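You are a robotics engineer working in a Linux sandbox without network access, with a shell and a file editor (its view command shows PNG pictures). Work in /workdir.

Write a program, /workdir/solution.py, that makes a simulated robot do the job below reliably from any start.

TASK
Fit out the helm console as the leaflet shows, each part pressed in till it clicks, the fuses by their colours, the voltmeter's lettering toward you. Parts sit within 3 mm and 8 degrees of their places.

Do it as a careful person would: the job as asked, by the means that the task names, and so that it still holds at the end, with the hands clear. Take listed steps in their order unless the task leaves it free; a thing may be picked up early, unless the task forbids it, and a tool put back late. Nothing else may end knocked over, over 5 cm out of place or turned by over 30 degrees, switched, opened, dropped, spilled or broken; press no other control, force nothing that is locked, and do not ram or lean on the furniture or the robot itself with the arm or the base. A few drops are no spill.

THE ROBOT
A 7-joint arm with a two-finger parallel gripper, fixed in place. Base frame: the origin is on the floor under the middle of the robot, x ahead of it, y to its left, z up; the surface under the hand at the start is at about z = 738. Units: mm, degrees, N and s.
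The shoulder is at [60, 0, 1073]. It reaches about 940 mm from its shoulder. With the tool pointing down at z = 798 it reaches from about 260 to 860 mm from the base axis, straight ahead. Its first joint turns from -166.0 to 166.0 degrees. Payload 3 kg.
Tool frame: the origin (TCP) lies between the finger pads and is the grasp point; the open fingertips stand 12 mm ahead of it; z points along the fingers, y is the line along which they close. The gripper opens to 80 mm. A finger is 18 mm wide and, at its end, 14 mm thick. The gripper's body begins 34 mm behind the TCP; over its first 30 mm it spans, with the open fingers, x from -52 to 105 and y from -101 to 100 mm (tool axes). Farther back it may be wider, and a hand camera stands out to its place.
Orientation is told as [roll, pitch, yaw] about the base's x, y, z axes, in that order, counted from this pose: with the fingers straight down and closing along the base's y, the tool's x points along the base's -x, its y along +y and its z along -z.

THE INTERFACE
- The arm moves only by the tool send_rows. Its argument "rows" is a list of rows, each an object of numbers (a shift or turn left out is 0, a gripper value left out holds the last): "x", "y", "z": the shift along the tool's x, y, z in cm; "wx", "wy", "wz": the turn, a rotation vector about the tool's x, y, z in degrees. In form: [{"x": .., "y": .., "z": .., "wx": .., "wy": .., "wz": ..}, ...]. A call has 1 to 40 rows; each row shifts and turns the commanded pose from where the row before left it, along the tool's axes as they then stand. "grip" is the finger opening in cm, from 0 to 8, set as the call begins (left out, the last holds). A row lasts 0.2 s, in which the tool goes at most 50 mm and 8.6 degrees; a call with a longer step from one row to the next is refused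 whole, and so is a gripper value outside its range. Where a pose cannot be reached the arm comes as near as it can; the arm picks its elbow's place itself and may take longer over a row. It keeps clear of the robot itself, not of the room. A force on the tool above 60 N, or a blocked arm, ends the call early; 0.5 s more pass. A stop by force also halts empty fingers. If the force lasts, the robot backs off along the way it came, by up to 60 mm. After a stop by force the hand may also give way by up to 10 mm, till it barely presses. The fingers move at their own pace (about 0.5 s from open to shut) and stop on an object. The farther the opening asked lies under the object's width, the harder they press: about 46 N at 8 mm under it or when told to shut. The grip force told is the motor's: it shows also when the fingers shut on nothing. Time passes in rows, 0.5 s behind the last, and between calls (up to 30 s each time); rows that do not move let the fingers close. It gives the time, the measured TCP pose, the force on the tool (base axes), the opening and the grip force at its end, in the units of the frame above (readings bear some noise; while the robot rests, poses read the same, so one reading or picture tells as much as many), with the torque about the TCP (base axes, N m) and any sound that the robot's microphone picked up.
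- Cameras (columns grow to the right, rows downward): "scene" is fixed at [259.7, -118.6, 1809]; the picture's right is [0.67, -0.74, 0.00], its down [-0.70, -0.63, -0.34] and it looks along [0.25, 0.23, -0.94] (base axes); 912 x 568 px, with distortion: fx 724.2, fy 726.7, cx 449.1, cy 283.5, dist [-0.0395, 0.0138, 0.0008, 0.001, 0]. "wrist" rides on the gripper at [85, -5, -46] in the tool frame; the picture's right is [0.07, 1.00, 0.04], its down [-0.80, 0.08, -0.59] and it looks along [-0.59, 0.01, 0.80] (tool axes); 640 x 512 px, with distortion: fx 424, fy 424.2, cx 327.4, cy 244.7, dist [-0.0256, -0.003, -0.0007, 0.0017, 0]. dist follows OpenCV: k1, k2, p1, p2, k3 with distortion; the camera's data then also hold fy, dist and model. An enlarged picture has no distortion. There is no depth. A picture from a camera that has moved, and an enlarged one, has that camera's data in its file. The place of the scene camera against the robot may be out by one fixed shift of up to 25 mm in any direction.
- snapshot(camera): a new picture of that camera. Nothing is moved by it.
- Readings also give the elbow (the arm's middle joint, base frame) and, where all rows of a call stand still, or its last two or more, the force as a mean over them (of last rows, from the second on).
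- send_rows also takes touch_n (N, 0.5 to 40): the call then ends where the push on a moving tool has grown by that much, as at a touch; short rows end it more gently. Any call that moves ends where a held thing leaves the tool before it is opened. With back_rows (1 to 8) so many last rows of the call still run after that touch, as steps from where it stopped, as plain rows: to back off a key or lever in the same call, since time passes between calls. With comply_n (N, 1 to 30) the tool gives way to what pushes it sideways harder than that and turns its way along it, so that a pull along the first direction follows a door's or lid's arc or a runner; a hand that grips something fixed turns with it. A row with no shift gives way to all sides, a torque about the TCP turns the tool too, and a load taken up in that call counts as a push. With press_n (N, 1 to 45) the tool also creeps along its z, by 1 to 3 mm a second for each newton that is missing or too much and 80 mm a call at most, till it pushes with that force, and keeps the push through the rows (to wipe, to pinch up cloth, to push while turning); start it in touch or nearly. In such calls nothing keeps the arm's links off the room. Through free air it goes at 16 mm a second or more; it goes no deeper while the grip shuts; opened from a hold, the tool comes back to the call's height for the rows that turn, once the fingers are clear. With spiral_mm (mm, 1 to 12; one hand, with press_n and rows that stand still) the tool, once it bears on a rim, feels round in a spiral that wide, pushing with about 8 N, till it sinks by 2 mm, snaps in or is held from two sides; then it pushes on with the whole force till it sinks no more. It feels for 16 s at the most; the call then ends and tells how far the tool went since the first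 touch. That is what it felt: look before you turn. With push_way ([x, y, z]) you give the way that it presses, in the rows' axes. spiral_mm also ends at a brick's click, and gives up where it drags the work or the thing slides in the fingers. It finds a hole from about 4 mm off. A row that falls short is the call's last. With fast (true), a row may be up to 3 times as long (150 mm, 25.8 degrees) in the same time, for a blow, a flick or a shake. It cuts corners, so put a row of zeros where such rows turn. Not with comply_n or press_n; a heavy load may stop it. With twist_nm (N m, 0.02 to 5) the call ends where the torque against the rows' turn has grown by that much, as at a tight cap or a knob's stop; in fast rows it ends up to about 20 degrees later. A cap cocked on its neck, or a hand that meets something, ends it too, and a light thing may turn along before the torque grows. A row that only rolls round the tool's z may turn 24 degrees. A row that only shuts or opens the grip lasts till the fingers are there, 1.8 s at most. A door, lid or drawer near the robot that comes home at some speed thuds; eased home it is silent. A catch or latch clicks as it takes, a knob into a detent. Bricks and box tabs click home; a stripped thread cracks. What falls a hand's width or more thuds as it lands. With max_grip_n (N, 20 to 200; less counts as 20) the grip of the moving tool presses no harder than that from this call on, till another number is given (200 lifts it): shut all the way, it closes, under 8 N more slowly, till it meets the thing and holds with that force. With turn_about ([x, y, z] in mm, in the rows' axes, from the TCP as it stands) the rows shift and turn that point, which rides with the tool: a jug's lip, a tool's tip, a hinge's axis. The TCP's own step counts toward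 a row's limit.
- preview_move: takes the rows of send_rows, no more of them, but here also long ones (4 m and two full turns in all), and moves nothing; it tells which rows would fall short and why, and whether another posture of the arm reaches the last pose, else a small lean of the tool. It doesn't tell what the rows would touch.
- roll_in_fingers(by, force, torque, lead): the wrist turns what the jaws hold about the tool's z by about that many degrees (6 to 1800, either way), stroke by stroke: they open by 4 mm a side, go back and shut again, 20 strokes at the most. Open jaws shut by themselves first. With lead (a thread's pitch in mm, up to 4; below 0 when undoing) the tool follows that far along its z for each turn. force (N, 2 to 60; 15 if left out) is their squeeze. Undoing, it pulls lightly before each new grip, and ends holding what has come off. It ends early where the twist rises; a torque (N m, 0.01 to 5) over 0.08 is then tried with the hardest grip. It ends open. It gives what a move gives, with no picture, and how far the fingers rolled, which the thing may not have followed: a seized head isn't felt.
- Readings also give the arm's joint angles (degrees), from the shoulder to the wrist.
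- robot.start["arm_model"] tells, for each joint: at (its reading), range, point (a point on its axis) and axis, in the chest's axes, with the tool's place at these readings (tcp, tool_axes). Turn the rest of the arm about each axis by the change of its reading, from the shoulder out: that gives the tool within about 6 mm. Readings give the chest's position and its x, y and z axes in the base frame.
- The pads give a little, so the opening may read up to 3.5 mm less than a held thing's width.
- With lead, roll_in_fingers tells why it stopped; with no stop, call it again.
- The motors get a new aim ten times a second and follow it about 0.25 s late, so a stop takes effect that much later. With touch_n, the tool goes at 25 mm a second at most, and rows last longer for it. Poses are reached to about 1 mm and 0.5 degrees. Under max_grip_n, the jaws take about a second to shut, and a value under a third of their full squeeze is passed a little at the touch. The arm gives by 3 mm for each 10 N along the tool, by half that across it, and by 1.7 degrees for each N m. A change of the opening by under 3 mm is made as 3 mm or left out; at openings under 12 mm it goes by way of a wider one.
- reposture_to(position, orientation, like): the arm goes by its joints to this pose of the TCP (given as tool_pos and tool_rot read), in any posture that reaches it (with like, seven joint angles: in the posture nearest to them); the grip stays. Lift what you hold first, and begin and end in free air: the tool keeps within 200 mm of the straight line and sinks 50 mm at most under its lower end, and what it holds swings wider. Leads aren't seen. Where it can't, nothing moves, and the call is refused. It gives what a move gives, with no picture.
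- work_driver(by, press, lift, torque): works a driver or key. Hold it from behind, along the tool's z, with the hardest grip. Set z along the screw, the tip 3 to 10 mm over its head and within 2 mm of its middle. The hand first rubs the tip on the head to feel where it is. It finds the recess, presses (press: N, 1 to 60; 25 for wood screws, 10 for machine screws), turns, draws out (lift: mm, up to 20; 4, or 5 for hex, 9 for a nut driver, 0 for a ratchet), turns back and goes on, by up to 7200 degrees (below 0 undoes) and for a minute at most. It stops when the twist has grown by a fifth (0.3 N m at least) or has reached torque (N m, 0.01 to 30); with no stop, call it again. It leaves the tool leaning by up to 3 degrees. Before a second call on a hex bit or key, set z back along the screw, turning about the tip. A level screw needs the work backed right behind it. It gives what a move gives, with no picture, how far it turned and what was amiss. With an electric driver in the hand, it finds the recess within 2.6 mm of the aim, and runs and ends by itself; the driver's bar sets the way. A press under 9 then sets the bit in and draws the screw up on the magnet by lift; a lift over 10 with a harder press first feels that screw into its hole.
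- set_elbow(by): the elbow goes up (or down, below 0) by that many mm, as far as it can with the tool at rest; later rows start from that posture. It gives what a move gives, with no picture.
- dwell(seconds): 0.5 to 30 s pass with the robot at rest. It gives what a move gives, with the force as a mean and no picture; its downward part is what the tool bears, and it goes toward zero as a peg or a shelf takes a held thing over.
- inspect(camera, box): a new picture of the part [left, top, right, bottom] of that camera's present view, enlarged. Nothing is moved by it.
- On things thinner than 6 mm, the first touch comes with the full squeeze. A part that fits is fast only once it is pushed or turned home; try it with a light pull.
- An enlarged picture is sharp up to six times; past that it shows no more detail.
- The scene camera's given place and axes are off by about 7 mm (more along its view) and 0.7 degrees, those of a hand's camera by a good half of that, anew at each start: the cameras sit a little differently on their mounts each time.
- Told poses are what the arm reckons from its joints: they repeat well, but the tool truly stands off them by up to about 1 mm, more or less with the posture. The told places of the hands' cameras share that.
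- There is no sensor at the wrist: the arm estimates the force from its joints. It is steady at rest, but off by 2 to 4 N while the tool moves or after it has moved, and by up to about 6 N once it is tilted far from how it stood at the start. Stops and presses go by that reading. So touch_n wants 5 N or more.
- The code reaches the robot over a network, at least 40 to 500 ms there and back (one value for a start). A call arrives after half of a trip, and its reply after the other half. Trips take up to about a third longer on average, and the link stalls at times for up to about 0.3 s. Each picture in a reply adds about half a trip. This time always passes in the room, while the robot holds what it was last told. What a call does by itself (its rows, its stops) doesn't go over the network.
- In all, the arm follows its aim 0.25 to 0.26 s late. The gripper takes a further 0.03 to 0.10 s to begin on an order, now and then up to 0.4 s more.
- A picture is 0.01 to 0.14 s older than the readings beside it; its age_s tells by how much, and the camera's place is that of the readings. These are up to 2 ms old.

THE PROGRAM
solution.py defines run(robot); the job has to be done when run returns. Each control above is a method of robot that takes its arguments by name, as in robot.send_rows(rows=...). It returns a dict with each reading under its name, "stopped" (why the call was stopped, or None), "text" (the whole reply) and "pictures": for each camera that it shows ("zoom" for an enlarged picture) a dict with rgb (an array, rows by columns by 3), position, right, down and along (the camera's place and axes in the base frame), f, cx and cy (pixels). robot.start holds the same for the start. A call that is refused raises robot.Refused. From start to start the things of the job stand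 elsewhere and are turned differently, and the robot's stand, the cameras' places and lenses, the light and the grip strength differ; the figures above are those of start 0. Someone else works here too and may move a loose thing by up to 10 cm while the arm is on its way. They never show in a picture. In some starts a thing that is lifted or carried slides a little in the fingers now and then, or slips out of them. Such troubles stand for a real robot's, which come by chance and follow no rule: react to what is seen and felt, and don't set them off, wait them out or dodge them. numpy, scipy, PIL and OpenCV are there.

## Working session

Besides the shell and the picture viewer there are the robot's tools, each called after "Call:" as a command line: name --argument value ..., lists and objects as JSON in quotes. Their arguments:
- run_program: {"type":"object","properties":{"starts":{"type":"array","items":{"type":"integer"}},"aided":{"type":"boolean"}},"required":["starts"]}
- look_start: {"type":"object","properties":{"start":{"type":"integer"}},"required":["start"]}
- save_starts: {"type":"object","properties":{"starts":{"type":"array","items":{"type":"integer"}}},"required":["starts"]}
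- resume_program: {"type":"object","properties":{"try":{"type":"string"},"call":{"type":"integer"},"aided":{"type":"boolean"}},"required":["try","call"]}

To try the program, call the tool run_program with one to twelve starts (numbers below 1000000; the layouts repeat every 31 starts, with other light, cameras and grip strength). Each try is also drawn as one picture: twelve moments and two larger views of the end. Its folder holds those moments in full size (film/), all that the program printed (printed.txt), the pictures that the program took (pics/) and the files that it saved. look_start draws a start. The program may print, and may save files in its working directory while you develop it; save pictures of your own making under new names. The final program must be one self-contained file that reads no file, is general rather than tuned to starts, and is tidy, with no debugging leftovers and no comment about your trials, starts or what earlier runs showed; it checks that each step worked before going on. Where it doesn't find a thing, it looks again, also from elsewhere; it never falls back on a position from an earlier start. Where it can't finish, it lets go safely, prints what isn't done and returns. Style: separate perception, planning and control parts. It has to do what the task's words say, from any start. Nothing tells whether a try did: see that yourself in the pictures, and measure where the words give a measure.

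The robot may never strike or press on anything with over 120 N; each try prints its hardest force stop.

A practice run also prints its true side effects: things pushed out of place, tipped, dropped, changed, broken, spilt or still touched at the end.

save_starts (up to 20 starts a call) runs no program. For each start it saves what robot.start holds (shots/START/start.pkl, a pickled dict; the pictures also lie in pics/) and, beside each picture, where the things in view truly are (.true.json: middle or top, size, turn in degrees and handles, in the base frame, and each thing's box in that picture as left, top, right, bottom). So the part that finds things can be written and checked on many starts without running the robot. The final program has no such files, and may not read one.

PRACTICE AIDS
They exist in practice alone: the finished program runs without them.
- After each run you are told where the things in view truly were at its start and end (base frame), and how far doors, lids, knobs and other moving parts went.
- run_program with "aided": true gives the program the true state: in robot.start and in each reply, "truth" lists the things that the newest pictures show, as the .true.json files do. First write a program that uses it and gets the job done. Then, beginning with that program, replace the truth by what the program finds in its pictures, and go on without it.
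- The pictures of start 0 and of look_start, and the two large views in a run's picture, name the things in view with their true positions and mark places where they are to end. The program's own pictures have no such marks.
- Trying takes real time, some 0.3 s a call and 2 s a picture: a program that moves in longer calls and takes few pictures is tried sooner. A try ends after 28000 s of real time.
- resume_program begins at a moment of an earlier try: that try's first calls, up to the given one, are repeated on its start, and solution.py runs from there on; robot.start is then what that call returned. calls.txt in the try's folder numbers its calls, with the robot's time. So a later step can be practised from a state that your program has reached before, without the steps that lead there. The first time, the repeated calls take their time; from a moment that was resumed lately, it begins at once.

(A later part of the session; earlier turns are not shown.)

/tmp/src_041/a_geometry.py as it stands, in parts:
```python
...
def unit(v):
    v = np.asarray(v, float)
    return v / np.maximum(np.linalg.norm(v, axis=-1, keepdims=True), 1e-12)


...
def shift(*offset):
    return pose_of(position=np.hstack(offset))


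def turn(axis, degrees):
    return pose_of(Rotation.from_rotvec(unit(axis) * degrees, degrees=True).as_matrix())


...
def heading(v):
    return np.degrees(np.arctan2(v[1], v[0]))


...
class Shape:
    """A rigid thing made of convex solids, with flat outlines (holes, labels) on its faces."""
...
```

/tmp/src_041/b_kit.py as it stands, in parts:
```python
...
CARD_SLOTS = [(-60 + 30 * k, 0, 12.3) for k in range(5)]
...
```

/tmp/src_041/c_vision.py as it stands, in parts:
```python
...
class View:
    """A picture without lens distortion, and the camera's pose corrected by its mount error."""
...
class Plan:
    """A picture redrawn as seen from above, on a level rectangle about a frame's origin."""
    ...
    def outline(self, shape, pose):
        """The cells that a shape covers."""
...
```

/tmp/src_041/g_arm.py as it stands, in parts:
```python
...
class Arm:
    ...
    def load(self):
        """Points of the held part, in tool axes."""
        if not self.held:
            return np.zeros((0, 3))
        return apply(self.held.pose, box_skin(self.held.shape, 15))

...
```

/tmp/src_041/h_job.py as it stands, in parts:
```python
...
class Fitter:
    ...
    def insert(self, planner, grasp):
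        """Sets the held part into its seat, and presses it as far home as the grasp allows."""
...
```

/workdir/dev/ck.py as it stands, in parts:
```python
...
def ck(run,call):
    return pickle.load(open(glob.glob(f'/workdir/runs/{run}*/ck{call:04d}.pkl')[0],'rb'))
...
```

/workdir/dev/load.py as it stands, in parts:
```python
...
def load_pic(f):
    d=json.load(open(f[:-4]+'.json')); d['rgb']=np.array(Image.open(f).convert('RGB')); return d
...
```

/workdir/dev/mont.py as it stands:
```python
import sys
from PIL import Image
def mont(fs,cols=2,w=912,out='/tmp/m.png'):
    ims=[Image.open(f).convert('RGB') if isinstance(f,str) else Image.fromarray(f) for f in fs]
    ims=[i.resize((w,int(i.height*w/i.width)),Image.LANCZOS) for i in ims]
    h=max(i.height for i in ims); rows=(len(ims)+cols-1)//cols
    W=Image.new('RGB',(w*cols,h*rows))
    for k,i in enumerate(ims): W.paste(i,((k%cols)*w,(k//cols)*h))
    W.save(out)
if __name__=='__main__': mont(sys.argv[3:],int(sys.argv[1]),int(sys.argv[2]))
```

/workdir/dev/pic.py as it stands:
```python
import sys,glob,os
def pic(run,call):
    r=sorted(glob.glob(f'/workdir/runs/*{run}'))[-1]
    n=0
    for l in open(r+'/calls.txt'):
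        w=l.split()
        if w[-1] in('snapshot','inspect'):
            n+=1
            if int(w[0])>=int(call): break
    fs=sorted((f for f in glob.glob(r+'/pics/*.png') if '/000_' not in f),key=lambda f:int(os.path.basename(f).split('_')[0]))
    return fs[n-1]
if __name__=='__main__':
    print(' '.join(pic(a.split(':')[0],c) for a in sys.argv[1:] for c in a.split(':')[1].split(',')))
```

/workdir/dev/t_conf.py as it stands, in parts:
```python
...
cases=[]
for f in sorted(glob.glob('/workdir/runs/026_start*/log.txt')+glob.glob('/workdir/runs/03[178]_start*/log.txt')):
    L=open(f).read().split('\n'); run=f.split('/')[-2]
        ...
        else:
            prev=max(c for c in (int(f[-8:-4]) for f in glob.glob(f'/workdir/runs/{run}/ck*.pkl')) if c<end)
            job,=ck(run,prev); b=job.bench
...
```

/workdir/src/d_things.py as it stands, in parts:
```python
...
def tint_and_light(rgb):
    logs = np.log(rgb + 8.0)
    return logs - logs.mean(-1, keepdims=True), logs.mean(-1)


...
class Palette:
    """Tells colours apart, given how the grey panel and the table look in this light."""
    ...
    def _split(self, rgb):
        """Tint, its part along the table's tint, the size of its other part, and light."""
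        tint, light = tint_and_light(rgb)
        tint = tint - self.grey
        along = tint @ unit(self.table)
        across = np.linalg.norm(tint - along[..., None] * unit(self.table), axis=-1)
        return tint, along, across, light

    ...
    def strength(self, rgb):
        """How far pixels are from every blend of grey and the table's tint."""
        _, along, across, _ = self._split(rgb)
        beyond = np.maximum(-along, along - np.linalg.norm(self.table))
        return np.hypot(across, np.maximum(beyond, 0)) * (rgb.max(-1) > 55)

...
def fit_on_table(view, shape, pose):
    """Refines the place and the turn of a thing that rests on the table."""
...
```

```bash
cd /workdir; python3 dev/mont.py 2 640 $(python3 dev/pic.py 041_start216:28,31,87,88); cat src/b_kit.py
```

```text
from a_geometry import *  # BUILD-DROP


# ======================================================================================
# The kit at its nominal size; its true scale is measured on the console
# ======================================================================================

PANEL = (276, 196, 40)      # the console's frame: middle of the panel, x right, y back, z up
FUSE_BLOCK, MAIN_SWITCH, METER_HOLE, OUTLET_HOLE = (-52, 62), (-14, -2), (-92, 3), (97, -57)
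FUSE_SLOTS = [(-100 + 24 * k, 62) for k in range(5)]
RELAY_SOCKETS = [(56, 62), (108, 62)]
POSTS = {'red': (56, 3), 'black': (108, 3)}
ROCKER_HOLES = [(-105 + 46 * k, -57) for k in range(4)]
COLOUR_MARKS = [rectangle(16, 4.1, 12.1, (x, 50.1)) for x, _ in FUSE_SLOTS]
CUT_OUTS = ([rectangle(21.8, 37.8, 0, at) for at in ROCKER_HOLES]
            + [rectangle(46.8, 27.2, 0, METER_HOLE), circle(30, 0, OUTLET_HOLE)])
CONSOLE = Shape(
    [block(*PANEL[:2], -PANEL[2], 0), block(40, 36, 0, 13, MAIN_SWITCH),
     block(138, 38, 0, 2.2, FUSE_BLOCK), block(128, 28, 2.2, 12, FUSE_BLOCK)]
    + [block(32, 32, 0, 12, at) for at in RELAY_SOCKETS]
    + [barrel((26, 0), (26, 6), at=at) for at in POSTS.values()]
    + [barrel((6, 6), (6, 20), (4, 21), at=at) for at in POSTS.values()],
    CUT_OUTS + COLOUR_MARKS)
FEET = Shape([block(16, 24, -40, -35, (x, y)) for x in (-146, 146) for y in (-69, 69)])
LEAFLET_SIZE, LEAFLET_LEAN = (424, 304), turn(X, -30)
LEAFLET = Shape([apply(LEAFLET_LEAN, block(LEAFLET_SIZE[0], 2, 0, LEAFLET_SIZE[1]))])
CARD_SLOTS = [(-60 + 30 * k, 0, 12.3) for k in range(5)]


def spigot(width, depth, length, lead):
    """A box below z = 0 whose lower end is chamfered."""
    return np.vstack([block(width, depth, lead - length, 0),
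                      rectangle(width - 3, depth - 3, -length)])


@dataclass(eq=False)
class Kind:
    """A kind of part. Its frame lies on its seat when it is fitted, with z up.

    holds: (axis along which the fingers close, solid that they take or None for the whole).
    finger_floor: how low the fingers may reach on the part while it is being fitted.
    entry: how far it travels from the seat's rim till it is home.
    lead: how far it has to sink from the seat's rim to count as entered.
    play: about how far off its seat it may be aimed and still go in.
    spins: its turns about z that look the same (0 for a round part).
    soft: whether it squashes in a hard grip.
    bladed: whether it goes stiffly from the very mouth of its seat.
    """
    name: str
    shape: Shape
    colours: tuple
    holds: tuple = ()
    finger_floor: float = 0
    entry: float = 0
    lead: float = 0
    play: float = 1.2
    spins: int = 2
    soft: bool = False
    bladed: bool = False

    def scaled(self, factor):
        return replace(self, shape=self.shape.scaled(factor), entry=self.entry * factor,
                       lead=self.lead * factor, finger_floor=self.finger_floor * factor)

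    def twins(self):
        count = self.spins or 12
        return [turn(Z, 360 * k / count) for k in range(count)]

    @property
    def squeeze(self):
        """The force with which the fingers may hold it."""
        return 22 if self.soft else 200

    @property
    def stands(self):
        """Whether its lower end is wide enough to stand on."""
        foot = self.shape.points[self.shape.points[:, 2] < self.shape.low[2] + 0.1]
        return np.ptp(foot[:, :2], axis=0).min() > 4

    def rests(self):
        """The poses in which the part can lie on a level surface at z = 0, upright first."""
        solids = self.shape.solids
        weight = np.average([(s.min(0) + s.max(0)) / 2 for s in solids], axis=0,
                            weights=[ConvexHull(s).volume for s in solids])
        points = np.vstack(solids) - weight
        planes = ConvexHull(points).equations
        downs = [-Z]
        for *down, offset in planes[np.argsort(-planes[:, 3])]:
            across = np.linalg.svd([down])[2][1:]
            feet = (points[points @ down + offset > -0.03] @ across.T).astype(np.float32)
            if cv2.pointPolygonTest(cv2.convexHull(feet), (0, 0), True) < 0.5 or -offset > 50:
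                continue
            if not self.spins:
                down = np.array([np.hypot(*down[:2]), 0, down[2]])
            if all(angle_between(twin[:3, :3] @ down, known) > 20
                   for twin in self.twins() for known in downs):
                downs.append(down)
        poses = [turn(np.cross(Z, d) if abs(d[2]) < 0.999 else Y, angle_between(d, -Z))
                 for d in downs]
        return [shift(-apply(p, self.shape.middle)[:2], -apply(p, self.shape.points)[:, 2].min())
                @ p for p in poses]


KINDS = [
    Kind('fuse', Shape([block(4.45, 18.5, 0, 10.45, radius=0.4),
                        block(5.35, 19.1, 10.45, 12.4, radius=0.4)]
                       + [block(0.85, 5.3, -6.6, 0, (0, y)) for y in (-4.7, 4.7)]),
         ('red', 'yellow', 'green', 'blue'), ((1, 0), (0, 0), (2, None)), -1.8, 6.6, 2.3,
         bladed=True),
    Kind('cover', Shape([block(134.6, 34.6, 0, 27.8)], [rectangle(80, 10, 27.9)]),
         ('clear',), ((1, 0), (2, None)), 11, 9.8, 6.2, play=0.55),
    Kind('relay', Shape([block(27.8, 27.8, 0, 24.8, radius=1.2)]
                        + [block(6.25, 0.85, -10.6, 0, (x, y)) for x in (-6, 6) for y in (-8, 8)]),
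         ('black',), ((1, 0), (0, 0), (2, None)), 3, 10.6, 2.6, bladed=True),
    Kind('switch grip', Shape([spigot(10.2, 16.3, 11.1, 2), barrel((32, 0), (32, 5)),
                               block(10, 32, 5, 21, radius=1.9)]),
         ('red',), ((0, 2), (1, 2), (2, None)), 6, 11.1, 4),
    Kind('voltmeter', Shape([spigot(45, 26, 18, 2.4), block(49.8, 30.8, 0, 11.1, radius=1.4)],
                            [rectangle(40, 17, 11.2, (0, 3.5))]),
         ('black',), ((1, 1), (0, 1), (2, None)), 2.2, 18, 5.5, spins=1),
    Kind('boot', Shape([barrel((21, 0), (21, 13), (19.7, 16.6), (17.8, 18.5), (13, 20))]),
         ('red', 'black'), ((1, 0), (2, None)), 4, 15, 5, play=0.55, spins=0, soft=True),
    Kind('rocker', Shape([spigot(20.2, 36.4, 24.3, 2.3), block(25, 46, 0, 2.9, radius=0.8),
                          block(20.5, 40.1, 2.9, 14.7, radius=3), block(12, 4, 14.7, 15.2)]),
         ('red', 'black'), ((1, 2), (0, 2), (1, 0), (0, 0), (2, None)), 4.3, 24.3, 6),
    Kind('outlet', Shape([barrel((25.4, -25.7), (28.2, -23.3), (28.2, 0)),
                          barrel((37, 0), (37, 3)), barrel((31.3, 3), (31.3, 14.1))],
                         [circle(21, 14.1)]),
         ('black',), ((1, 2), (2, None)), 5, 25.7, 6, spins=0),
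    Kind('fuse card', Shape([block(160, 44, 0, 12)]), ('white',)),
]


@dataclass(eq=False)
class Seat:
    """Where a part of some kind and colour belongs, in the console's frame."""
    kind: Kind
    colour: str
    place: np.ndarray
    part: 'Thing' = None    # what has been set into it
    done: bool = False      # whether that is pressed home

    def __str__(self):
        return f'{self.colour} {self.kind.name}'

    def takes(self, part):
        return part.kind is self.kind and part.colour == self.colour


def leaflet_steps(kinds, scale, fuse_colours):
    """The seats, step by step as the leaflet lists them."""
    steps = [[('fuse', colour, at, 12) for colour, at in zip(fuse_colours, FUSE_SLOTS)][::-1],
             [('cover', 'clear', FUSE_BLOCK, 2.2)],
             [('relay', 'black', at, 12) for at in RELAY_SOCKETS],
             [('switch grip', 'red', MAIN_SWITCH, 13), ('voltmeter', 'black', METER_HOLE, 0)],
             [('boot', colour, at, 6) for colour, at in POSTS.items()],
             [('rocker', colour, at, 0)
              for colour, at in zip(('black', 'black', 'black', 'red'), ROCKER_HOLES)],
             [('outlet', 'black', OUTLET_HOLE, 0)]]
    return [[Seat(kinds[name], colour, scale * np.array([*at, z])) for name, colour, at, z in step]
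            for step in steps]
```

View /tmp/m.png

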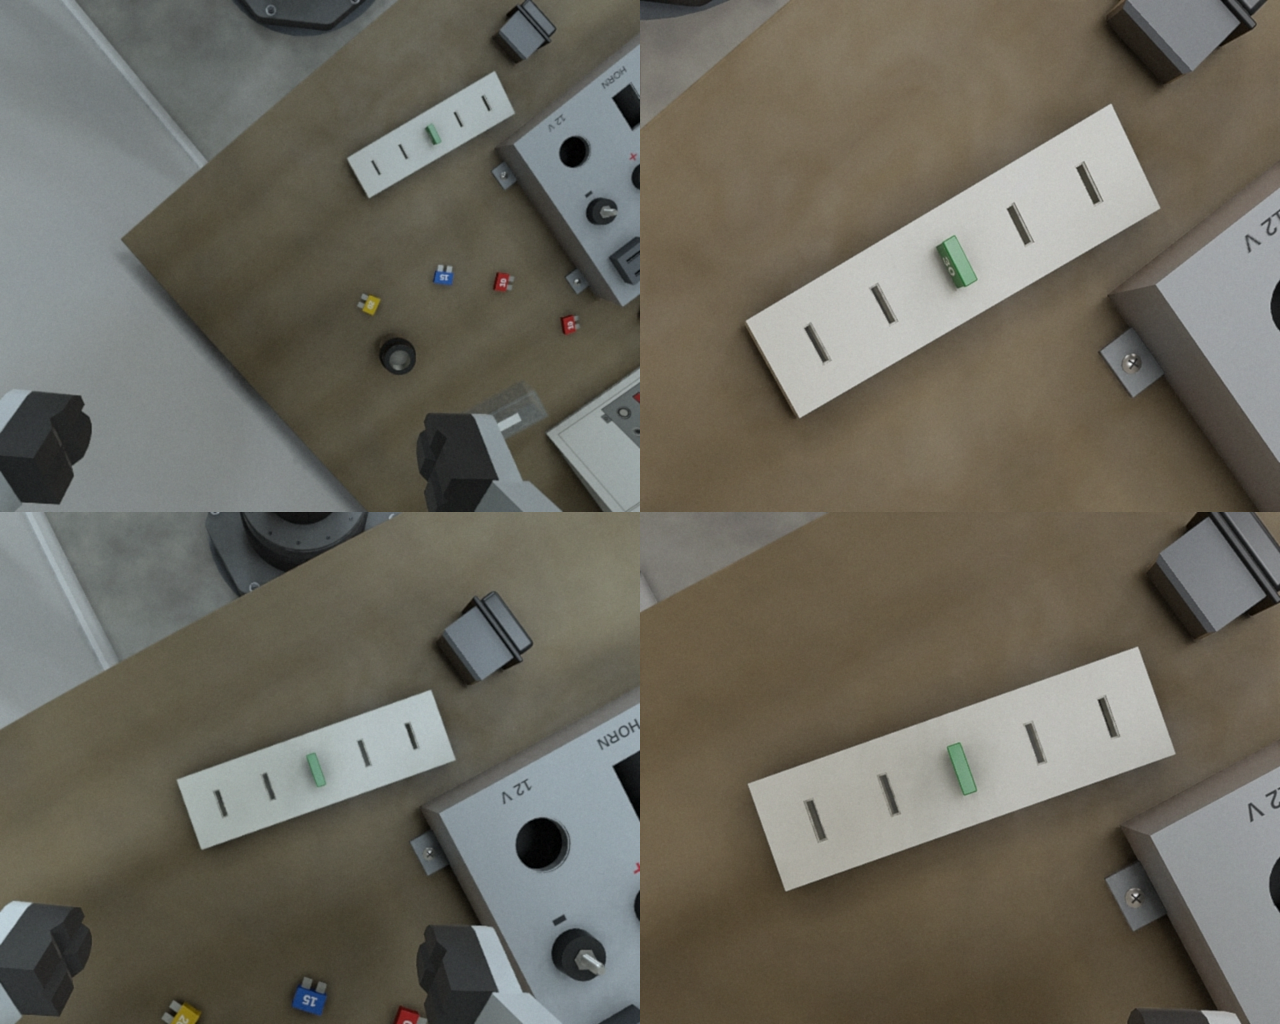

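```bash
cd /workdir; cat dev/ck.py; cat src/c_vision.py | sed -n 1,130p
```

```text
from load import *
import h_job, types
from h_job import *
sys.modules['sol']=h_job
def ck(run,call):
    return pickle.load(open(glob.glob(f'/workdir/runs/{run}*/ck{call:04d}.pkl')[0],'rb'))
lean=lambda T: round(angle_between(T[:3,2],-Z))
class Refused(Exception): pass
from b_kit import *  # BUILD-DROP


# ======================================================================================
# Perception: pictures, and fitting shapes to their edges
# ======================================================================================

class View:
    """A picture without lens distortion, and the camera's pose corrected by its mount error."""

    def __init__(self, picture, mount=np.eye(4), blockers=()):
        axes = np.column_stack([picture[name] for name in ('right', 'down', 'along')])
        self.told = pose_of(Rotation.from_matrix(axes).as_matrix(), picture['position'])
        self.pose = self.told @ mount
        self.blockers = list(blockers)          # (shape, pose) of what may hide other things
        self.focal = np.array([picture['f'], picture.get('fy', picture['f'])])
        self.centre = np.array([picture['cx'], picture['cy']])
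        self.rgb = np.ascontiguousarray(picture['rgb'], np.uint8)
        self.size = np.array(self.rgb.shape[1::-1])
        if picture.get('dist') is not None:
            lens = np.diag([*self.focal, 1])
            lens[:2, 2] = self.centre
            maps = cv2.initUndistortRectifyMap(lens, np.asarray(picture['dist'], float), None,
                                               lens, self.rgb.shape[1::-1], cv2.CV_32F)
            self.rgb = cv2.remap(self.rgb, *maps, cv2.INTER_CUBIC, borderMode=cv2.BORDER_REPLICATE)
        self.smooth = cv2.GaussianBlur(self.rgb.astype(np.float32), (0, 0), 0.9)

    @property
    def eye(self):
        return self.pose[:3, 3]

    def project(self, points):
        local = apply(inverse(self.pose), points)
        return local[..., :2] / np.maximum(local[..., 2:], 1) * self.focal + self.centre

    def on_level(self, pixels, z):
        """Where the rays of these pixels meet the level z."""
        flat = (np.asarray(pixels, float) - self.centre) / self.focal
        rays = flat @ self.pose[:3, :2].T + self.pose[:3, 2]
        return self.eye + rays * (z - self.eye[2]) / np.minimum(rays[..., 2:], -1e-3)

    def pixels_per_mm(self, point):
        return self.focal[0] / max((point - self.eye) @ self.pose[:3, 2], 60)

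    def shows(self, points):
        """Which points lie in the picture and behind none of its blockers."""
        pixels = self.project(points)
        shown = np.all((pixels > 3) & (pixels < self.size - 4), axis=-1)
        for shape, pose in self.blockers:
            back = inverse(pose)
            shown[shown] = ~shape.hides(apply(back, points[shown]), apply(back, self.eye))
        return shown

    def sample(self, pixels):
        """Colours at a grid (rows x columns x 2) of pixel places."""
        return cv2.remap(self.smooth, pixels.astype(np.float32), None, cv2.INTER_LINEAR,
                         borderMode=cv2.BORDER_REPLICATE)

    def slopes(self, pixels, normals, reach):
        """Colour slope along each normal, at whole pixels from -reach - 1 to reach + 1."""
        grid = pixels[:, None] + normals[:, None] * np.arange(-reach - 2, reach + 3)[:, None]
        along = normals[:, None, ::-1] * (1, -1)
        profile = sum(self.sample(grid + k * along) for k in (-2, 0, 2)) / 3
        return np.linalg.norm(profile[:, 2:] - profile[:, :-2], axis=2) / 2


class EdgeMatch:
    """A shape's visible edge samples, each paired with the likeliest picture edge near it.

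    offsets: how far off the picture's edge lies (mm); weights: how clear it is (0 to 1);
    ways: the shift of the sample in space that follows a unit offset.
    """

    def __init__(self, view, shape, pose, reach, count, scale=1.0):
        samples = shape.seen_edges(apply(inverse(pose), view.eye) / scale, count)
        points, directions = shape.edge_points(*samples)
        points, directions = apply(pose, points * scale), directions @ pose[:3, :3].T
        shown = view.shows(points)
        self.points, directions = points[shown], directions[shown]
        self.share_shown = shown.mean() if len(shown) else 0.0
        self.offsets, self.weights, self.ways = np.zeros(0), np.zeros(0), np.zeros((0, 3))
        self.pixel = 1.0
        if not shown.any():
            return
        self.pixel = 1 / view.pixels_per_mm(self.points.mean(0))
        pixels = view.project(self.points)
        normals = unit(view.project(self.points + 0.1 * directions) - pixels)[:, ::-1] * (-1, 1)
        self.ways = self.pixel * 10 * np.column_stack(
            [np.sum((view.project(self.points + 0.1 * axis) - pixels) * normals, axis=1)
             for axis in (X, Y, Z)])
        span = max(2, int(round(reach / self.pixel)))
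        slope = view.slopes(pixels, normals, span)
        before, at, after = slope[:, :-2], slope[:, 1:-1], slope[:, 2:]
        steps = np.arange(-span, span + 1)
        clearness = np.where((at >= before) & (at > after) & (at > 1.5), at / (at + 5), 0)
        best = np.arange(len(at)), (clearness * np.exp(-0.7 * (steps / span) ** 2)).argmax(1)
        curve = np.minimum(before[best] - 2 * at[best] + after[best], -1e-6)
        self.weights = clearness[best]
        fine = np.clip(0.5 * (before[best] - after[best]) / curve, -0.5, 0.5)
        self.offsets = (steps[best[1]] + fine) * self.pixel

    def effects(self, pivot, axes):
        """Change of the offsets per mm of shift and degree of turn about the given axes."""
        levers = np.radians(np.cross(self.points - pivot, self.ways))
        return np.hstack([self.ways @ axes, levers @ axes])

    def agreement(self, tolerance):
        """The share of the samples that lie on a clear edge."""
        if not len(self.offsets):
            return 0.0
        near = np.exp(-0.5 * (self.offsets / max(tolerance, self.pixel)) ** 2)
        return float(np.mean(near * np.clip((self.weights - 0.25) / 0.25, 0, 1)))


def robust_step(effects, matches, reach, drift, spread):
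    """The change of the unknowns that best explains the offsets, outliers aside."""
    offsets = np.hstack([m.offsets for m in matches])
    weights = np.hstack([m.weights for m in matches])
    noise = max(0.2 * reach, 0.4 * np.mean([m.pixel for m in matches]))
    step = np.zeros(len(drift))
    for width in (4, 3, 2, 1.5, 1, 1):
        trust = weights / (1 + ((offsets - effects @ step) / (width * noise)) ** 2) ** 2
        weighted = effects.T * trust / (3 * noise) ** 2
        step = np.linalg.solve(weighted @ effects + np.diag(spread ** -2.0),
                               weighted @ offsets - drift / spread ** 2)
    return step


def fit_pose(view, shape, pose, spread, reaches, axes=np.eye(3), count=240, pivot=None):
    """Refines a pose on a picture's edges; gives it with its agreement (0 to 1).
```

```bash
cd /workdir/dev; cat load.py; cat pic.py; cat > /tmp/t1.py <<'EOF'
import sys; sys.path.insert(0,'/workdir/dev')
from ck import *
job,=ck('041_start216',148)
b=job.bench
print(b.palette.grey,b.palette.table)
card=[t for t in b.loose if t.kind and t.kind.name=='fuse card'][0]
import subprocess
for c in (31,88):
    f=subprocess.check_output(['python3','/workdir/dev/pic.py',f'041_start216:{c}'],cwd='/workdir').decode().split()[0]
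    print(f)
    v=View(load_pic('/workdir/'+f if not f.startswith('/') else f),job.arm.mount)
    kind=b.kinds['fuse']
    for slot in CARD_SLOTS:
        pose = (shift(card.middle) @ turn(Z, heading(card.pose[:3, 0])) @ shift(np.array(slot) * b.scale - card.shape.middle))
        plan = Plan(v, pose, (-25, -25), (25, 25), 0.5)
        rgb = plan.rgb[plan.outline(Shape(kind.shape.solids[:2]), pose) & plan.seen]
        t,al,ac,l=b.palette._split(rgb)
        print(slot,np.median(rgb,0),np.quantile(b.palette.strength(rgb),[.25,.5,.75,.9]).round(2),np.median(al).round(2),np.median(ac).round(2))
EOF
python3 /tmp/t1.py
```

```text
import sys; sys.path.insert(0,'/workdir/src')
import glob,json,pickle,time,re
from g_arm import *
from d_things import *
from PIL import Image
from mont import mont
np.set_printoptions(suppress=True,precision=2,linewidth=170)
def load_pic(f):
    d=json.load(open(f[:-4]+'.json')); d['rgb']=np.array(Image.open(f).convert('RGB')); return d
def load_run(r):
    console,scale,mount,cam=pickle.load(open(r+'/cal.pkl','rb'))
    out=[]
    for f in sorted(glob.glob(r+'/pics/*.png')):
        if 'scene' in f: continue
        v=View(load_pic(f),mount); v.blockers=[(finger_shape(80),v.told@inverse(cam))]; v.name=f.split('/')[-1][:-4]; out.append(v)
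    return console,scale,[v for v in out if 'wrist' in v.name],[v for v in out if 'zoom' in v.name]
RUNS=sorted(glob.glob('/workdir/runs/009_*')+glob.glob('/workdir/runs/010_*'))
def draw(im,view,shape,pose,col=(0,255,0),n=500):
    p,_=shape.edge_points(*shape.seen_edges(apply(inverse(pose),view.eye),n)); p=apply(pose,p)
    for u in view.project(p[view.shows(p)]): cv2.circle(im,(u*8).round().astype(int),6,col,-1,cv2.LINE_AA,3)
    return im
import sys,glob,os
def pic(run,call):
    r=sorted(glob.glob(f'/workdir/runs/*{run}'))[-1]
    n=0
    for l in open(r+'/calls.txt'):
        w=l.split()
        if w[-1] in('snapshot','inspect'):
            n+=1
            if int(w[0])>=int(call): break
    fs=sorted((f for f in glob.glob(r+'/pics/*.png') if '/000_' not in f),key=lambda f:int(os.path.basename(f).split('_')[0]))
    return fs[n-1]
if __name__=='__main__':
    print(' '.join(pic(a.split(':')[0],c) for a in sys.argv[1:] for c in a.split(':')[1].split(',')))
[-0.07  0.01  0.06] [ 0.15  0.03 -0.18]
/workdir/runs/041_start216/pics/037_zoom.png
(-60, 0, 12.3) [174.68 174.51 168.72] [0.02 0.02 0.02 0.02] 0.11 0.02
(-30, 0, 12.3) [186.58 186.96 182.17] [0.02 0.02 0.02 0.02] 0.1 0.02
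(0, 0, 12.3) [128.33 161.61 132.89] [0.11 0.14 0.17 0.26] 0.09 0.14
(30, 0, 12.3) [195.23 195.81 191.63] [0.02 0.02 0.02 0.02] 0.1 0.02
(60, 0, 12.3) [193.83 193.98 189.24] [0.02 0.02 0.02 0.02] 0.1 0.02
/workdir/runs/041_start216/pics/103_zoom.png
(-60, 0, 12.3) [167.72 166.31 156.73] [0.01 0.01 0.02 0.02] 0.13 0.01
(-30, 0, 12.3) [156.46 154.65 145.16] [0.01 0.02 0.02 0.02] 0.13 0.02
(0, 0, 12.3) [112.78 151.77 122.22] [0.17 0.18 0.19 0.21] 0.06 0.18
(30, 0, 12.3) [171.12 171.13 165.53] [0.02 0.02 0.02 0.02] 0.11 0.02
(60, 0, 12.3) [184.34 184.48 178.95] [0.02 0.02 0.02 0.02] 0.11 0.02
```

```bash
cd /workdir/dev; cat > /tmp/t2.py <<'EOF'
import sys; sys.path.insert(0,'/workdir/dev')
from ck import *
from pic import pic
import os
out=[]
for r in sorted(glob.glob('/workdir/runs/0[2-4]*')):
    name=os.path.basename(r)
    if int(name[:3]) not in (25,26,31,38,41): continue
    cks=sorted(glob.glob(r+'/ck*.pkl'))
    if len(cks)<2: continue
    try: job=pickle.load(open(cks[1],'rb'))[0]
    except Exception as e: print(name,e); continue
    b=job.bench
    log=open(r+'/log.txt').read()
    for m in re.finditer(r'\[(\d+)\] ADD white fuse card \[(.*?)\]',log):
        c=int(m.group(1)); 
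        found=re.findall(r'\[%d\] ADD (\w+) fuse \['%c,log)
        cards=[t for t in b.loose if t.kind and t.kind.name=='fuse card']
        if not cards: continue
        card=cards[0]
        v=View(load_pic(pic(name,c)),job.arm.mount)
        cp,ag=fit_on_table(v,card.shape,card.pose)
        if ag<0.6: continue
        card=replace(card,pose=cp)
        kind=b.kinds['fuse']; s=''
        for slot in CARD_SLOTS:
            pose = (shift(card.middle) @ turn(Z, heading(card.pose[:3, 0])) @ shift(np.array(slot) * b.scale - card.shape.middle))
            plan = Plan(v, pose, (-25, -25), (25, 25), 0.5)
            o=plan.outline(Shape(kind.shape.solids[:2]), pose)
            rgb = plan.rgb[o & plan.seen]
            if not len(rgb): continue
            ground=plan.rgb[plan.outline(card.shape,card.pose)&plan.seen]
            d=np.median(tint_and_light(rgb)[0],0)-np.median(tint_and_light(ground)[0],0)
            hue=max(Palette.HUES,key=lambda n: unit(Palette.HUES[n])@d)
            s+=f' | {np.quantile(b.palette.strength(rgb),.75):.2f} {np.linalg.norm(d):.2f} {hue[0]}'
        print(name,c,f'{np.linalg.norm(b.palette.table):.2f}',s,found)
EOF
python3 /tmp/t2.py
```

```text
025_start157 56 0.26  | 0.01 0.01 y | 0.01 0.00 y | 0.01 0.00 y | 0.01 0.00 g []
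025_start157 65 0.26  | 0.01 0.00 y | 0.01 0.00 y | 0.01 0.01 y | 0.01 0.01 y | 0.00 0.00 y []
025_start158 49 0.34  | 0.01 0.00 g | 0.01 0.00 g | 0.81 0.72 r | 0.01 0.00 g ['red']
025_start158 58 0.34  | 0.01 0.00 y | 0.01 0.01 r | 0.01 0.00 g | 0.62 0.76 r | 0.02 0.00 y ['red']
025_start158 62 0.34  | 0.01 0.01 y | 0.01 0.01 y | 0.01 0.00 y | 0.68 0.77 r | 0.01 0.00 g ['red']
025_start159 59 0.38  | 0.00 0.00 b | 0.00 0.00 r | 0.00 0.00 r | 0.00 0.00 y | 0.00 0.00 y []
025_start160 55 0.33  | 0.02 0.05 y | 0.01 0.00 y | 0.01 0.00 y []
025_start160 60 0.33  | 0.02 0.00 g | 0.87 0.74 r | 0.02 0.00 y | 0.02 0.01 y | 0.02 0.01 y ['red']
025_start161 60 0.38  | 0.02 0.00 y | 0.02 0.00 y | 0.02 0.01 y | 0.02 0.01 y | 0.02 0.00 y []
025_start162 52 0.31  | 0.04 0.00 r | 0.05 0.01 r | 0.04 0.00 r | 0.05 0.00 r | 0.05 0.01 r []
025_start162 57 0.31  | 0.02 0.01 r | 0.02 0.01 r | 0.02 0.01 r | 0.02 0.01 r | 0.02 0.01 r []
026_start163 54 0.33  | 0.04 0.04 b | 0.04 0.00 g | 0.04 0.00 b []
026_start163 60 0.33  | 0.07 0.01 y | 0.06 0.01 y | 0.06 0.01 y | 0.06 0.01 y | 0.06 0.00 y []
026_start163 65 0.33  | 0.05 0.07 b | 0.05 0.07 b | 0.05 0.07 b | 0.04 0.06 b | 0.04 0.05 b []
026_start164 50 0.35  | 0.06 0.00 y | 0.06 0.00 y | 0.06 0.00 y | 0.06 0.00 y | 0.06 0.00 g []
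026_start164 58 0.35  | 0.06 0.00 y | 0.06 0.01 y | 0.06 0.00 y | 0.06 0.01 y | 0.06 0.01 y []
026_start165 50 0.37  | 0.03 0.00 b | 0.03 0.00 b | 0.03 0.00 b | 0.03 0.00 b | 0.03 0.00 b []
026_start165 55 0.37  | 0.03 0.00 g | 0.03 0.00 r | 0.04 0.00 r | 0.04 0.00 b []
026_start165 61 0.37  | 0.03 0.00 y | 0.04 0.00 b | 0.03 0.00 b | 0.04 0.00 b | 0.04 0.00 r []
026_start165 169 0.37  | 0.03 0.00 r | 0.03 0.00 b | 0.03 0.00 b | 0.04 0.00 b | 0.04 0.00 b []
026_start165 331 0.37  | 0.03 0.00 r | 0.03 0.00 b | 0.03 0.00 b | 0.04 0.00 b | 0.04 0.00 b []
026_start165 421 0.37  | 0.03 0.00 r | 0.03 0.00 b | 0.03 0.00 b | 0.04 0.00 b | 0.04 0.00 b []
026_start165 503 0.37  | 0.03 0.00 r | 0.03 0.00 b | 0.03 0.00 b | 0.04 0.00 b | 0.04 0.00 b []
026_start165 704 0.37  | 0.03 0.00 b | 0.03 0.00 b | 0.03 0.00 b | 0.04 0.00 b | 0.04 0.00 b []
026_start165 919 0.37  | 0.03 0.00 b | 0.04 0.00 b | 0.03 0.00 b | 0.04 0.00 b | 0.04 0.00 b []
026_start166 63 0.47  | 0.02 0.00 r | 0.02 0.00 b | 0.02 0.00 b | 0.02 0.00 b | 0.02 0.00 b []
026_start166 67 0.47  | 0.03 0.00 r | 0.02 0.00 b | 0.02 0.00 b | 0.02 0.00 b | 0.02 0.00 b []
026_start166 824 0.47  | 0.02 0.00 b | 0.02 0.00 b | 0.02 0.00 b | 0.02 0.00 b | 0.02 0.00 b []
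026_start167 53 0.37  | 0.02 0.00 y | 0.02 0.00 r | 0.02 0.00 y | 0.02 0.00 y []
026_start167 62 0.37  | 0.01 0.01 y | 0.01 0.00 y | 0.01 0.00 y | 0.01 0.00 y | 0.01 0.00 y []
026_start168 53 0.28  | 0.05 0.00 g | 0.05 0.00 g | 0.83 0.80 r ['red']
026_start168 57 0.28  | 0.05 0.01 r | 0.92 0.83 b | 0.06 0.01 y | 0.06 0.01 y | 0.21 0.33 r ['blue', 'red']
026_start169 59 0.31  | 0.04 0.00 r | 0.63 0.50 g | 0.05 0.00 r | 0.04 0.00 r ['green']
026_start169 74 0.31  | 0.04 0.00 r | 0.04 0.01 r | 0.58 0.52 g | 0.04 0.00 r | 0.04 0.00 r ['green']
026_start169 762 0.31  | 0.04 0.00 r | 0.04 0.01 r | 0.04 0.00 r | 0.04 0.00 r | 0.04 0.00 r []
026_start169 903 0.31  | 0.04 0.00 y | 0.04 0.01 r | 0.04 0.00 r | 0.04 0.00 r | 0.04 0.00 r []
026_start169 990 0.31  | 0.04 0.00 r | 0.04 0.01 r | 0.04 0.01 r | 0.04 0.00 r | 0.04 0.00 r []
026_start169 1123 0.31  | 0.04 0.00 y | 0.04 0.01 y | 0.04 0.01 r | 0.04 0.00 r | 0.04 0.00 r []
026_start169 1257 0.31  | 0.04 0.00 y | 0.04 0.01 y | 0.04 0.00 r | 0.04 0.00 r | 0.04 0.00 b []
026_start169 1389 0.31  | 0.05 0.00 y | 0.04 0.01 r | 0.04 0.01 r | 0.04 0.00 r | 0.04 0.00 r []
026_start169 1520 0.31  | 0.04 0.00 r | 0.04 0.01 r | 0.04 0.01 r | 0.04 0.00 r | 0.04 0.00 y []
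026_start169 1654 0.31  | 0.04 0.00 y | 0.04 0.01 r | 0.04 0.00 r | 0.04 0.00 r | 0.04 0.00 r []
026_start169 1791 0.31  | 0.04 0.00 r | 0.04 0.01 r | 0.04 0.00 r | 0.04 0.00 r | 0.04 0.00 y []
026_start169 1921 0.31  | 0.04 0.00 r | 0.04 0.01 r | 0.04 0.00 r | 0.04 0.00 r | 0.04 0.00 y []
026_start169 2053 0.31  | 0.05 0.00 y | 0.04 0.01 r | 0.04 0.00 r | 0.04 0.00 r | 0.04 0.00 y []
026_start169 2185 0.31  | 0.04 0.00 y | 0.04 0.01 r | 0.04 0.00 r | 0.04 0.00 r | 0.04 0.00 r []
026_start169 2320 0.31  | 0.05 0.00 y | 0.04 0.01 r | 0.04 0.00 r | 0.04 0.00 r | 0.04 0.00 r []
026_start169 2420 0.31  | 0.04 0.00 y | 0.04 0.01 r | 0.04 0.00 r | 0.04 0.00 r | 0.04 0.00 y []
026_start170 50 0.27  | 0.02 0.00 b | 0.03 0.01 b | 0.03 0.02 b | 0.03 0.02 b | 0.04 0.03 b []
026_start170 55 0.27  | 0.05 0.00 r | 0.05 0.00 r | 0.04 0.00 y | 0.03 0.00 y | 0.03 0.01 b []
026_start170 60 0.27  | 0.02 0.00 r | 0.02 0.00 r | 0.02 0.00 r | 0.02 0.01 r | 0.01 0.00 r []
026_start170 250 0.27  | 0.03 0.00 r | 0.02 0.00 r | 0.02 0.00 r | 0.02 0.00 r | 0.01 0.00 r []
026_start170 311 0.27  | 0.04 0.00 g | 0.04 0.00 b | 0.04 0.00 b | 0.03 0.00 b | 0.03 0.01 b []
026_start171 49 0.26  | 0.02 0.00 b | 0.02 0.00 b | 0.02 0.00 b | 0.02 0.00 y | 0.02 0.00 b []
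026_start171 64 0.26  | 0.03 0.00 r | 0.03 0.00 g | 0.02 0.00 b | 0.02 0.00 g | 0.02 0.00 b []
026_start172 56 0.30  | 0.00 0.00 g | 0.00 0.00 y | 0.00 0.00 y | 0.00 0.00 y | 0.00 0.00 r []
026_start173 52 0.37  | 0.00 0.01 r | 0.12 0.02 r | 0.00 0.01 r | 0.15 0.00 b []
026_start173 60 0.37  | 0.15 0.00 y | 0.15 0.01 y | 0.15 0.01 y | 0.14 0.01 r | 0.14 0.01 y []
026_start173 63 0.37  | 0.14 0.00 b | 0.14 0.00 y | 0.14 0.00 r | 0.15 0.01 r | 0.15 0.01 r []
026_start174 48 0.23  | 0.11 0.00 y | 0.12 0.00 y | 0.11 0.00 r | 0.11 0.00 r | 0.11 0.01 r []
026_start174 62 0.23  | 0.11 0.01 r | 0.11 0.00 r | 0.11 0.00 r | 0.11 0.00 y | 0.11 0.01 r []
031_start186 30 0.34  | 0.01 0.01 b | 0.01 0.02 b | 0.01 0.02 b | 0.01 0.02 b | 0.01 0.00 b []
031_start187 30 0.42  | 0.01 0.01 y | 0.01 0.01 y | 0.01 0.00 y | 0.01 0.00 y | 0.01 0.00 y []
031_start187 82 0.42  | 0.01 0.00 y | 0.01 0.00 y | 0.01 0.00 r | 0.01 0.01 r | 0.01 0.01 r []
031_start187 420 0.42  | 0.01 0.00 y | 0.01 0.01 y | 0.01 0.01 r | 0.01 0.00 r | 0.01 0.00 y []
031_start187 507 0.42  | 0.01 0.00 r | 0.01 0.00 r | 0.01 0.01 r | 0.01 0.01 r | 0.01 0.00 y []
031_start187 595 0.42  | 0.01 0.00 y | 0.01 0.00 r | 0.01 0.01 r | 0.01 0.01 r | 0.01 0.00 y []
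031_start187 684 0.42  | 0.01 0.00 y | 0.01 0.01 r | 0.01 0.01 r | 0.01 0.01 r | 0.01 0.00 y []
031_start187 772 0.42  | 0.01 0.00 y | 0.01 0.01 r | 0.01 0.01 r | 0.01 0.01 r | 0.01 0.00 y []
031_start187 864 0.42  | 0.01 0.00 y | 0.01 0.01 r | 0.01 0.01 r | 0.01 0.00 r | 0.01 0.00 y []
031_start188 32 0.32  | 0.04 0.01 y | 0.04 0.01 y | 0.04 0.01 y | 0.04 0.01 r | 0.04 0.00 r []
031_start188 158 0.32  | 0.04 0.00 y | 0.04 0.01 r | 0.04 0.01 r | 0.04 0.01 r | 0.04 0.00 y []
031_start189 26 0.45  | 0.02 0.01 y | 0.02 0.01 y | 0.02 0.00 y | 0.53 0.65 r | 0.02 0.00 g ['red']
031_start190 32 0.24  | 0.01 0.01 y | 0.01 0.00 y | 0.01 0.00 y | 0.01 0.00 y | 0.01 0.00 y []
031_start191 30 0.25  | 0.04 0.00 y | 0.97 1.00 r | 0.04 0.00 b | 0.04 0.00 b | 0.04 0.00 b ['red']
031_start191 385 0.25  | 0.04 0.01 y | 0.04 0.01 y | 0.04 0.01 y | 0.04 0.01 y | 0.04 0.01 y []
031_start192 34 0.31  | 0.07 0.00 y | 0.07 0.00 y | 0.07 0.01 y | 0.07 0.01 y | 0.07 0.01 y []
031_start193 34 0.26  | 0.00 0.07 b | 0.02 0.08 b | 0.02 0.08 b | 0.01 0.07 b | 0.01 0.06 b []
031_start193 38 0.26  | 0.03 0.01 r | 0.03 0.01 y | 0.02 0.01 r | 0.02 0.01 r | 0.02 0.01 r []
031_start193 298 0.26  | 0.02 0.00 r | 0.02 0.00 r | 0.02 0.00 b | 0.02 0.00 b | 0.02 0.00 r []
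031_start194 32 0.30  | 0.07 0.04 b | 0.07 0.05 b | 0.07 0.04 b | 0.07 0.04 b | 0.07 0.04 b []
031_start195 34 0.39  | 0.03 0.00 y | 0.03 0.00 y | 0.03 0.00 y | 0.03 0.00 y | 0.03 0.00 y []
031_start196 32 0.32  | 0.04 0.00 r | 0.03 0.00 b | 0.03 0.00 b | 0.03 0.00 b | 0.03 0.00 b []
031_start196 41 0.32  | 0.03 0.00 r | 0.03 0.00 b | 0.03 0.00 b | 0.03 0.00 b | 0.03 0.00 b []
031_start196 417 0.32  | 0.03 0.00 b | 0.03 0.00 b | 0.03 0.00 b | 0.03 0.00 b | 0.03 0.00 b []
031_start197 33 0.27  | 0.03 0.00 r | 0.03 0.00 b | 0.03 0.00 b | 0.02 0.00 b | 0.02 0.00 b []
031_start197 39 0.27  | 0.03 0.00 b | 0.03 0.00 b | 0.02 0.00 r | 0.02 0.00 g | 0.02 0.00 b []
031_start197 210 0.27  | 0.04 0.01 y | 0.03 0.00 b | 0.03 0.00 r | 0.03 0.00 b | 0.02 0.00 b []
038_start202 30 0.43  | 0.09 0.00 r | 0.09 0.00 b | 0.09 0.00 r | 0.09 0.00 g | 0.09 0.00 b []
038_start203 29 0.64  | 0.04 0.01 r | 0.03 0.01 y | 0.03 0.00 y | 0.03 0.00 y | 0.03 0.00 g []
038_start203 235 0.64  | 0.04 0.00 r | 0.04 0.01 y | 0.04 0.01 y | 0.04 0.01 r | 0.03 0.00 y []
038_start204 37 0.25  | 0.03 0.00 y | 0.03 0.00 y | 0.03 0.00 y | 0.03 0.01 y | 0.03 0.01 y []
038_start204 428 0.25  | 0.03 0.00 y | 0.02 0.00 r | 0.02 0.00 r | 0.02 0.01 y | 0.02 0.01 y []
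038_start205 31 0.45  | 0.02 0.01 y | 0.02 0.00 y | 0.02 0.00 y | 0.02 0.00 y | 0.02 0.00 y []
038_start205 878 0.45  | 0.03 0.00 y | 0.02 0.01 y | 0.02 0.01 y | 0.02 0.01 y | 0.02 0.00 y []
038_start206 31 0.29  | 0.01 0.00 y | 0.01 0.00 y | 0.01 0.00 y | 0.01 0.00 y | 0.01 0.00 y []
038_start207 35 0.24  | 0.01 0.01 r | 0.01 0.01 r | 0.01 0.00 b | 0.77 0.68 r | 0.02 0.01 y ['red']
038_start207 38 0.24  | 0.02 0.01 r | 0.01 0.01 r | 0.01 0.01 y | 0.45 0.58 r | 0.01 0.00 y ['red']
038_start208 29 0.27  | 0.01 0.00 b | 0.01 0.00 g | 0.01 0.00 y | 0.01 0.00 y | 0.01 0.00 r []
038_start209 30 0.49  | 0.04 0.03 b | 0.04 0.03 b | 0.04 0.04 b | 0.04 0.05 b | 0.04 0.05 b []
038_start210 29 0.22  | 0.13 0.00 r | 0.13 0.00 b | 0.12 0.00 b | 0.12 0.00 b | 0.12 0.00 r []
038_start211 34 0.31  | 0.06 0.01 y | 0.06 0.00 y | 0.06 0.00 y | 0.06 0.00 y | 0.06 0.00 y []
038_start211 268 0.31  | 0.06 0.00 y | 0.06 0.00 y | 0.06 0.00 y | 0.06 0.00 r | 0.06 0.01 y []
038_start211 420 0.31  | 0.06 0.00 g | 0.06 0.00 r | 0.06 0.00 y | 0.06 0.00 y | 0.06 0.01 y []
038_start212 29 0.31  | 0.02 0.02 b | 0.02 0.03 b | 0.02 0.04 b | 0.02 0.04 b | 0.02 0.04 b []
038_start213 31 0.28  | 0.11 0.08 b | 0.11 0.09 b | 0.11 0.11 b | 0.11 0.11 b | 0.10 0.04 b []
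038_start213 39 0.28  | 0.09 0.00 r | 0.08 0.00 r | 0.07 0.00 r | 0.07 0.00 r | 0.06 0.01 r []
038_start213 414 0.28  | 0.08 0.00 r | 0.08 0.00 r | 0.07 0.00 r | 0.06 0.01 r | 0.06 0.01 r []
041_start214 32 0.37  | 0.04 0.00 y | 0.04 0.00 y | 0.04 0.01 y | 0.04 0.01 y | 0.04 0.01 y []
041_start215 30 0.26  | 0.13 0.00 r | 0.13 0.00 r | 0.76 0.53 g | 0.13 0.00 r | 0.12 0.00 y ['green']
041_start216 31 0.23  | 0.02 0.00 y | 0.02 0.00 y | 0.18 0.16 g | 0.02 0.00 y | 0.02 0.00 y []
041_start216 88 0.23  | 0.02 0.00 y | 0.02 0.01 y | 0.19 0.20 g | 0.02 0.00 y | 0.02 0.00 y []
041_start217 30 0.37  | 0.04 0.01 b | 0.04 0.01 b | 0.05 0.01 b | 0.05 0.01 b | 0.05 0.00 b []
041_start218 28 0.24  | 0.04 0.01 y | 0.03 0.01 y | 0.03 0.01 y | 0.03 0.01 y | 0.03 0.00 y []
041_start218 37 0.24  | 0.03 0.00 y | 0.03 0.01 y | 0.03 0.01 y | 0.03 0.02 y | 0.02 0.01 y []
041_start218 142 0.24  | 0.03 0.00 y | 0.02 0.00 y | 0.03 0.00 y | 0.03 0.01 y | 0.03 0.01 y []
041_start219 33 0.33  | 0.02 0.01 y | 0.02 0.01 y | 0.02 0.01 y | 0.03 0.00 y | 0.03 0.01 y []
041_start220 26 0.27  | 0.02 0.01 y | 0.02 0.01 y | 0.02 0.01 y | 0.62 0.70 r | 0.03 0.00 y ['red']
041_start221 31 0.38  | 0.09 0.01 y | 0.09 0.00 y | 0.09 0.00 y | 0.09 0.00 y | 0.09 0.00 y []
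041_start222 29 0.44  | 0.00 0.00 y | 0.90 0.93 r | 0.00 0.00 y | 0.00 0.00 y | 0.00 0.00 b ['red']
041_start223 32 0.20  | 0.06 0.00 y | 0.05 0.00 r | 0.05 0.01 r | 0.05 0.01 r | 0.05 0.00 r []
041_start224 36 0.36  | 0.06 0.06 b | 0.07 0.09 b | 0.08 0.09 b | 0.08 0.08 b | 0.08 0.06 b []
041_start224 40 0.36  | 0.07 0.01 y | 0.07 0.01 y | 0.07 0.01 y | 0.08 0.01 y | 0.08 0.01 y []
041_start225 32 0.38  | 0.02 0.09 b | 0.02 0.09 b | 0.02 0.09 b | 0.02 0.09 b | 0.02 0.08 b []
```

```bash
cd /workdir; python3 dev/mont.py 3 500 $(python3 dev/pic.py 038_start213:31 041_start225:32 041_start224:36 031_start193:34 026_start168:57 026_start173:60)
```

```text
(no output)
```

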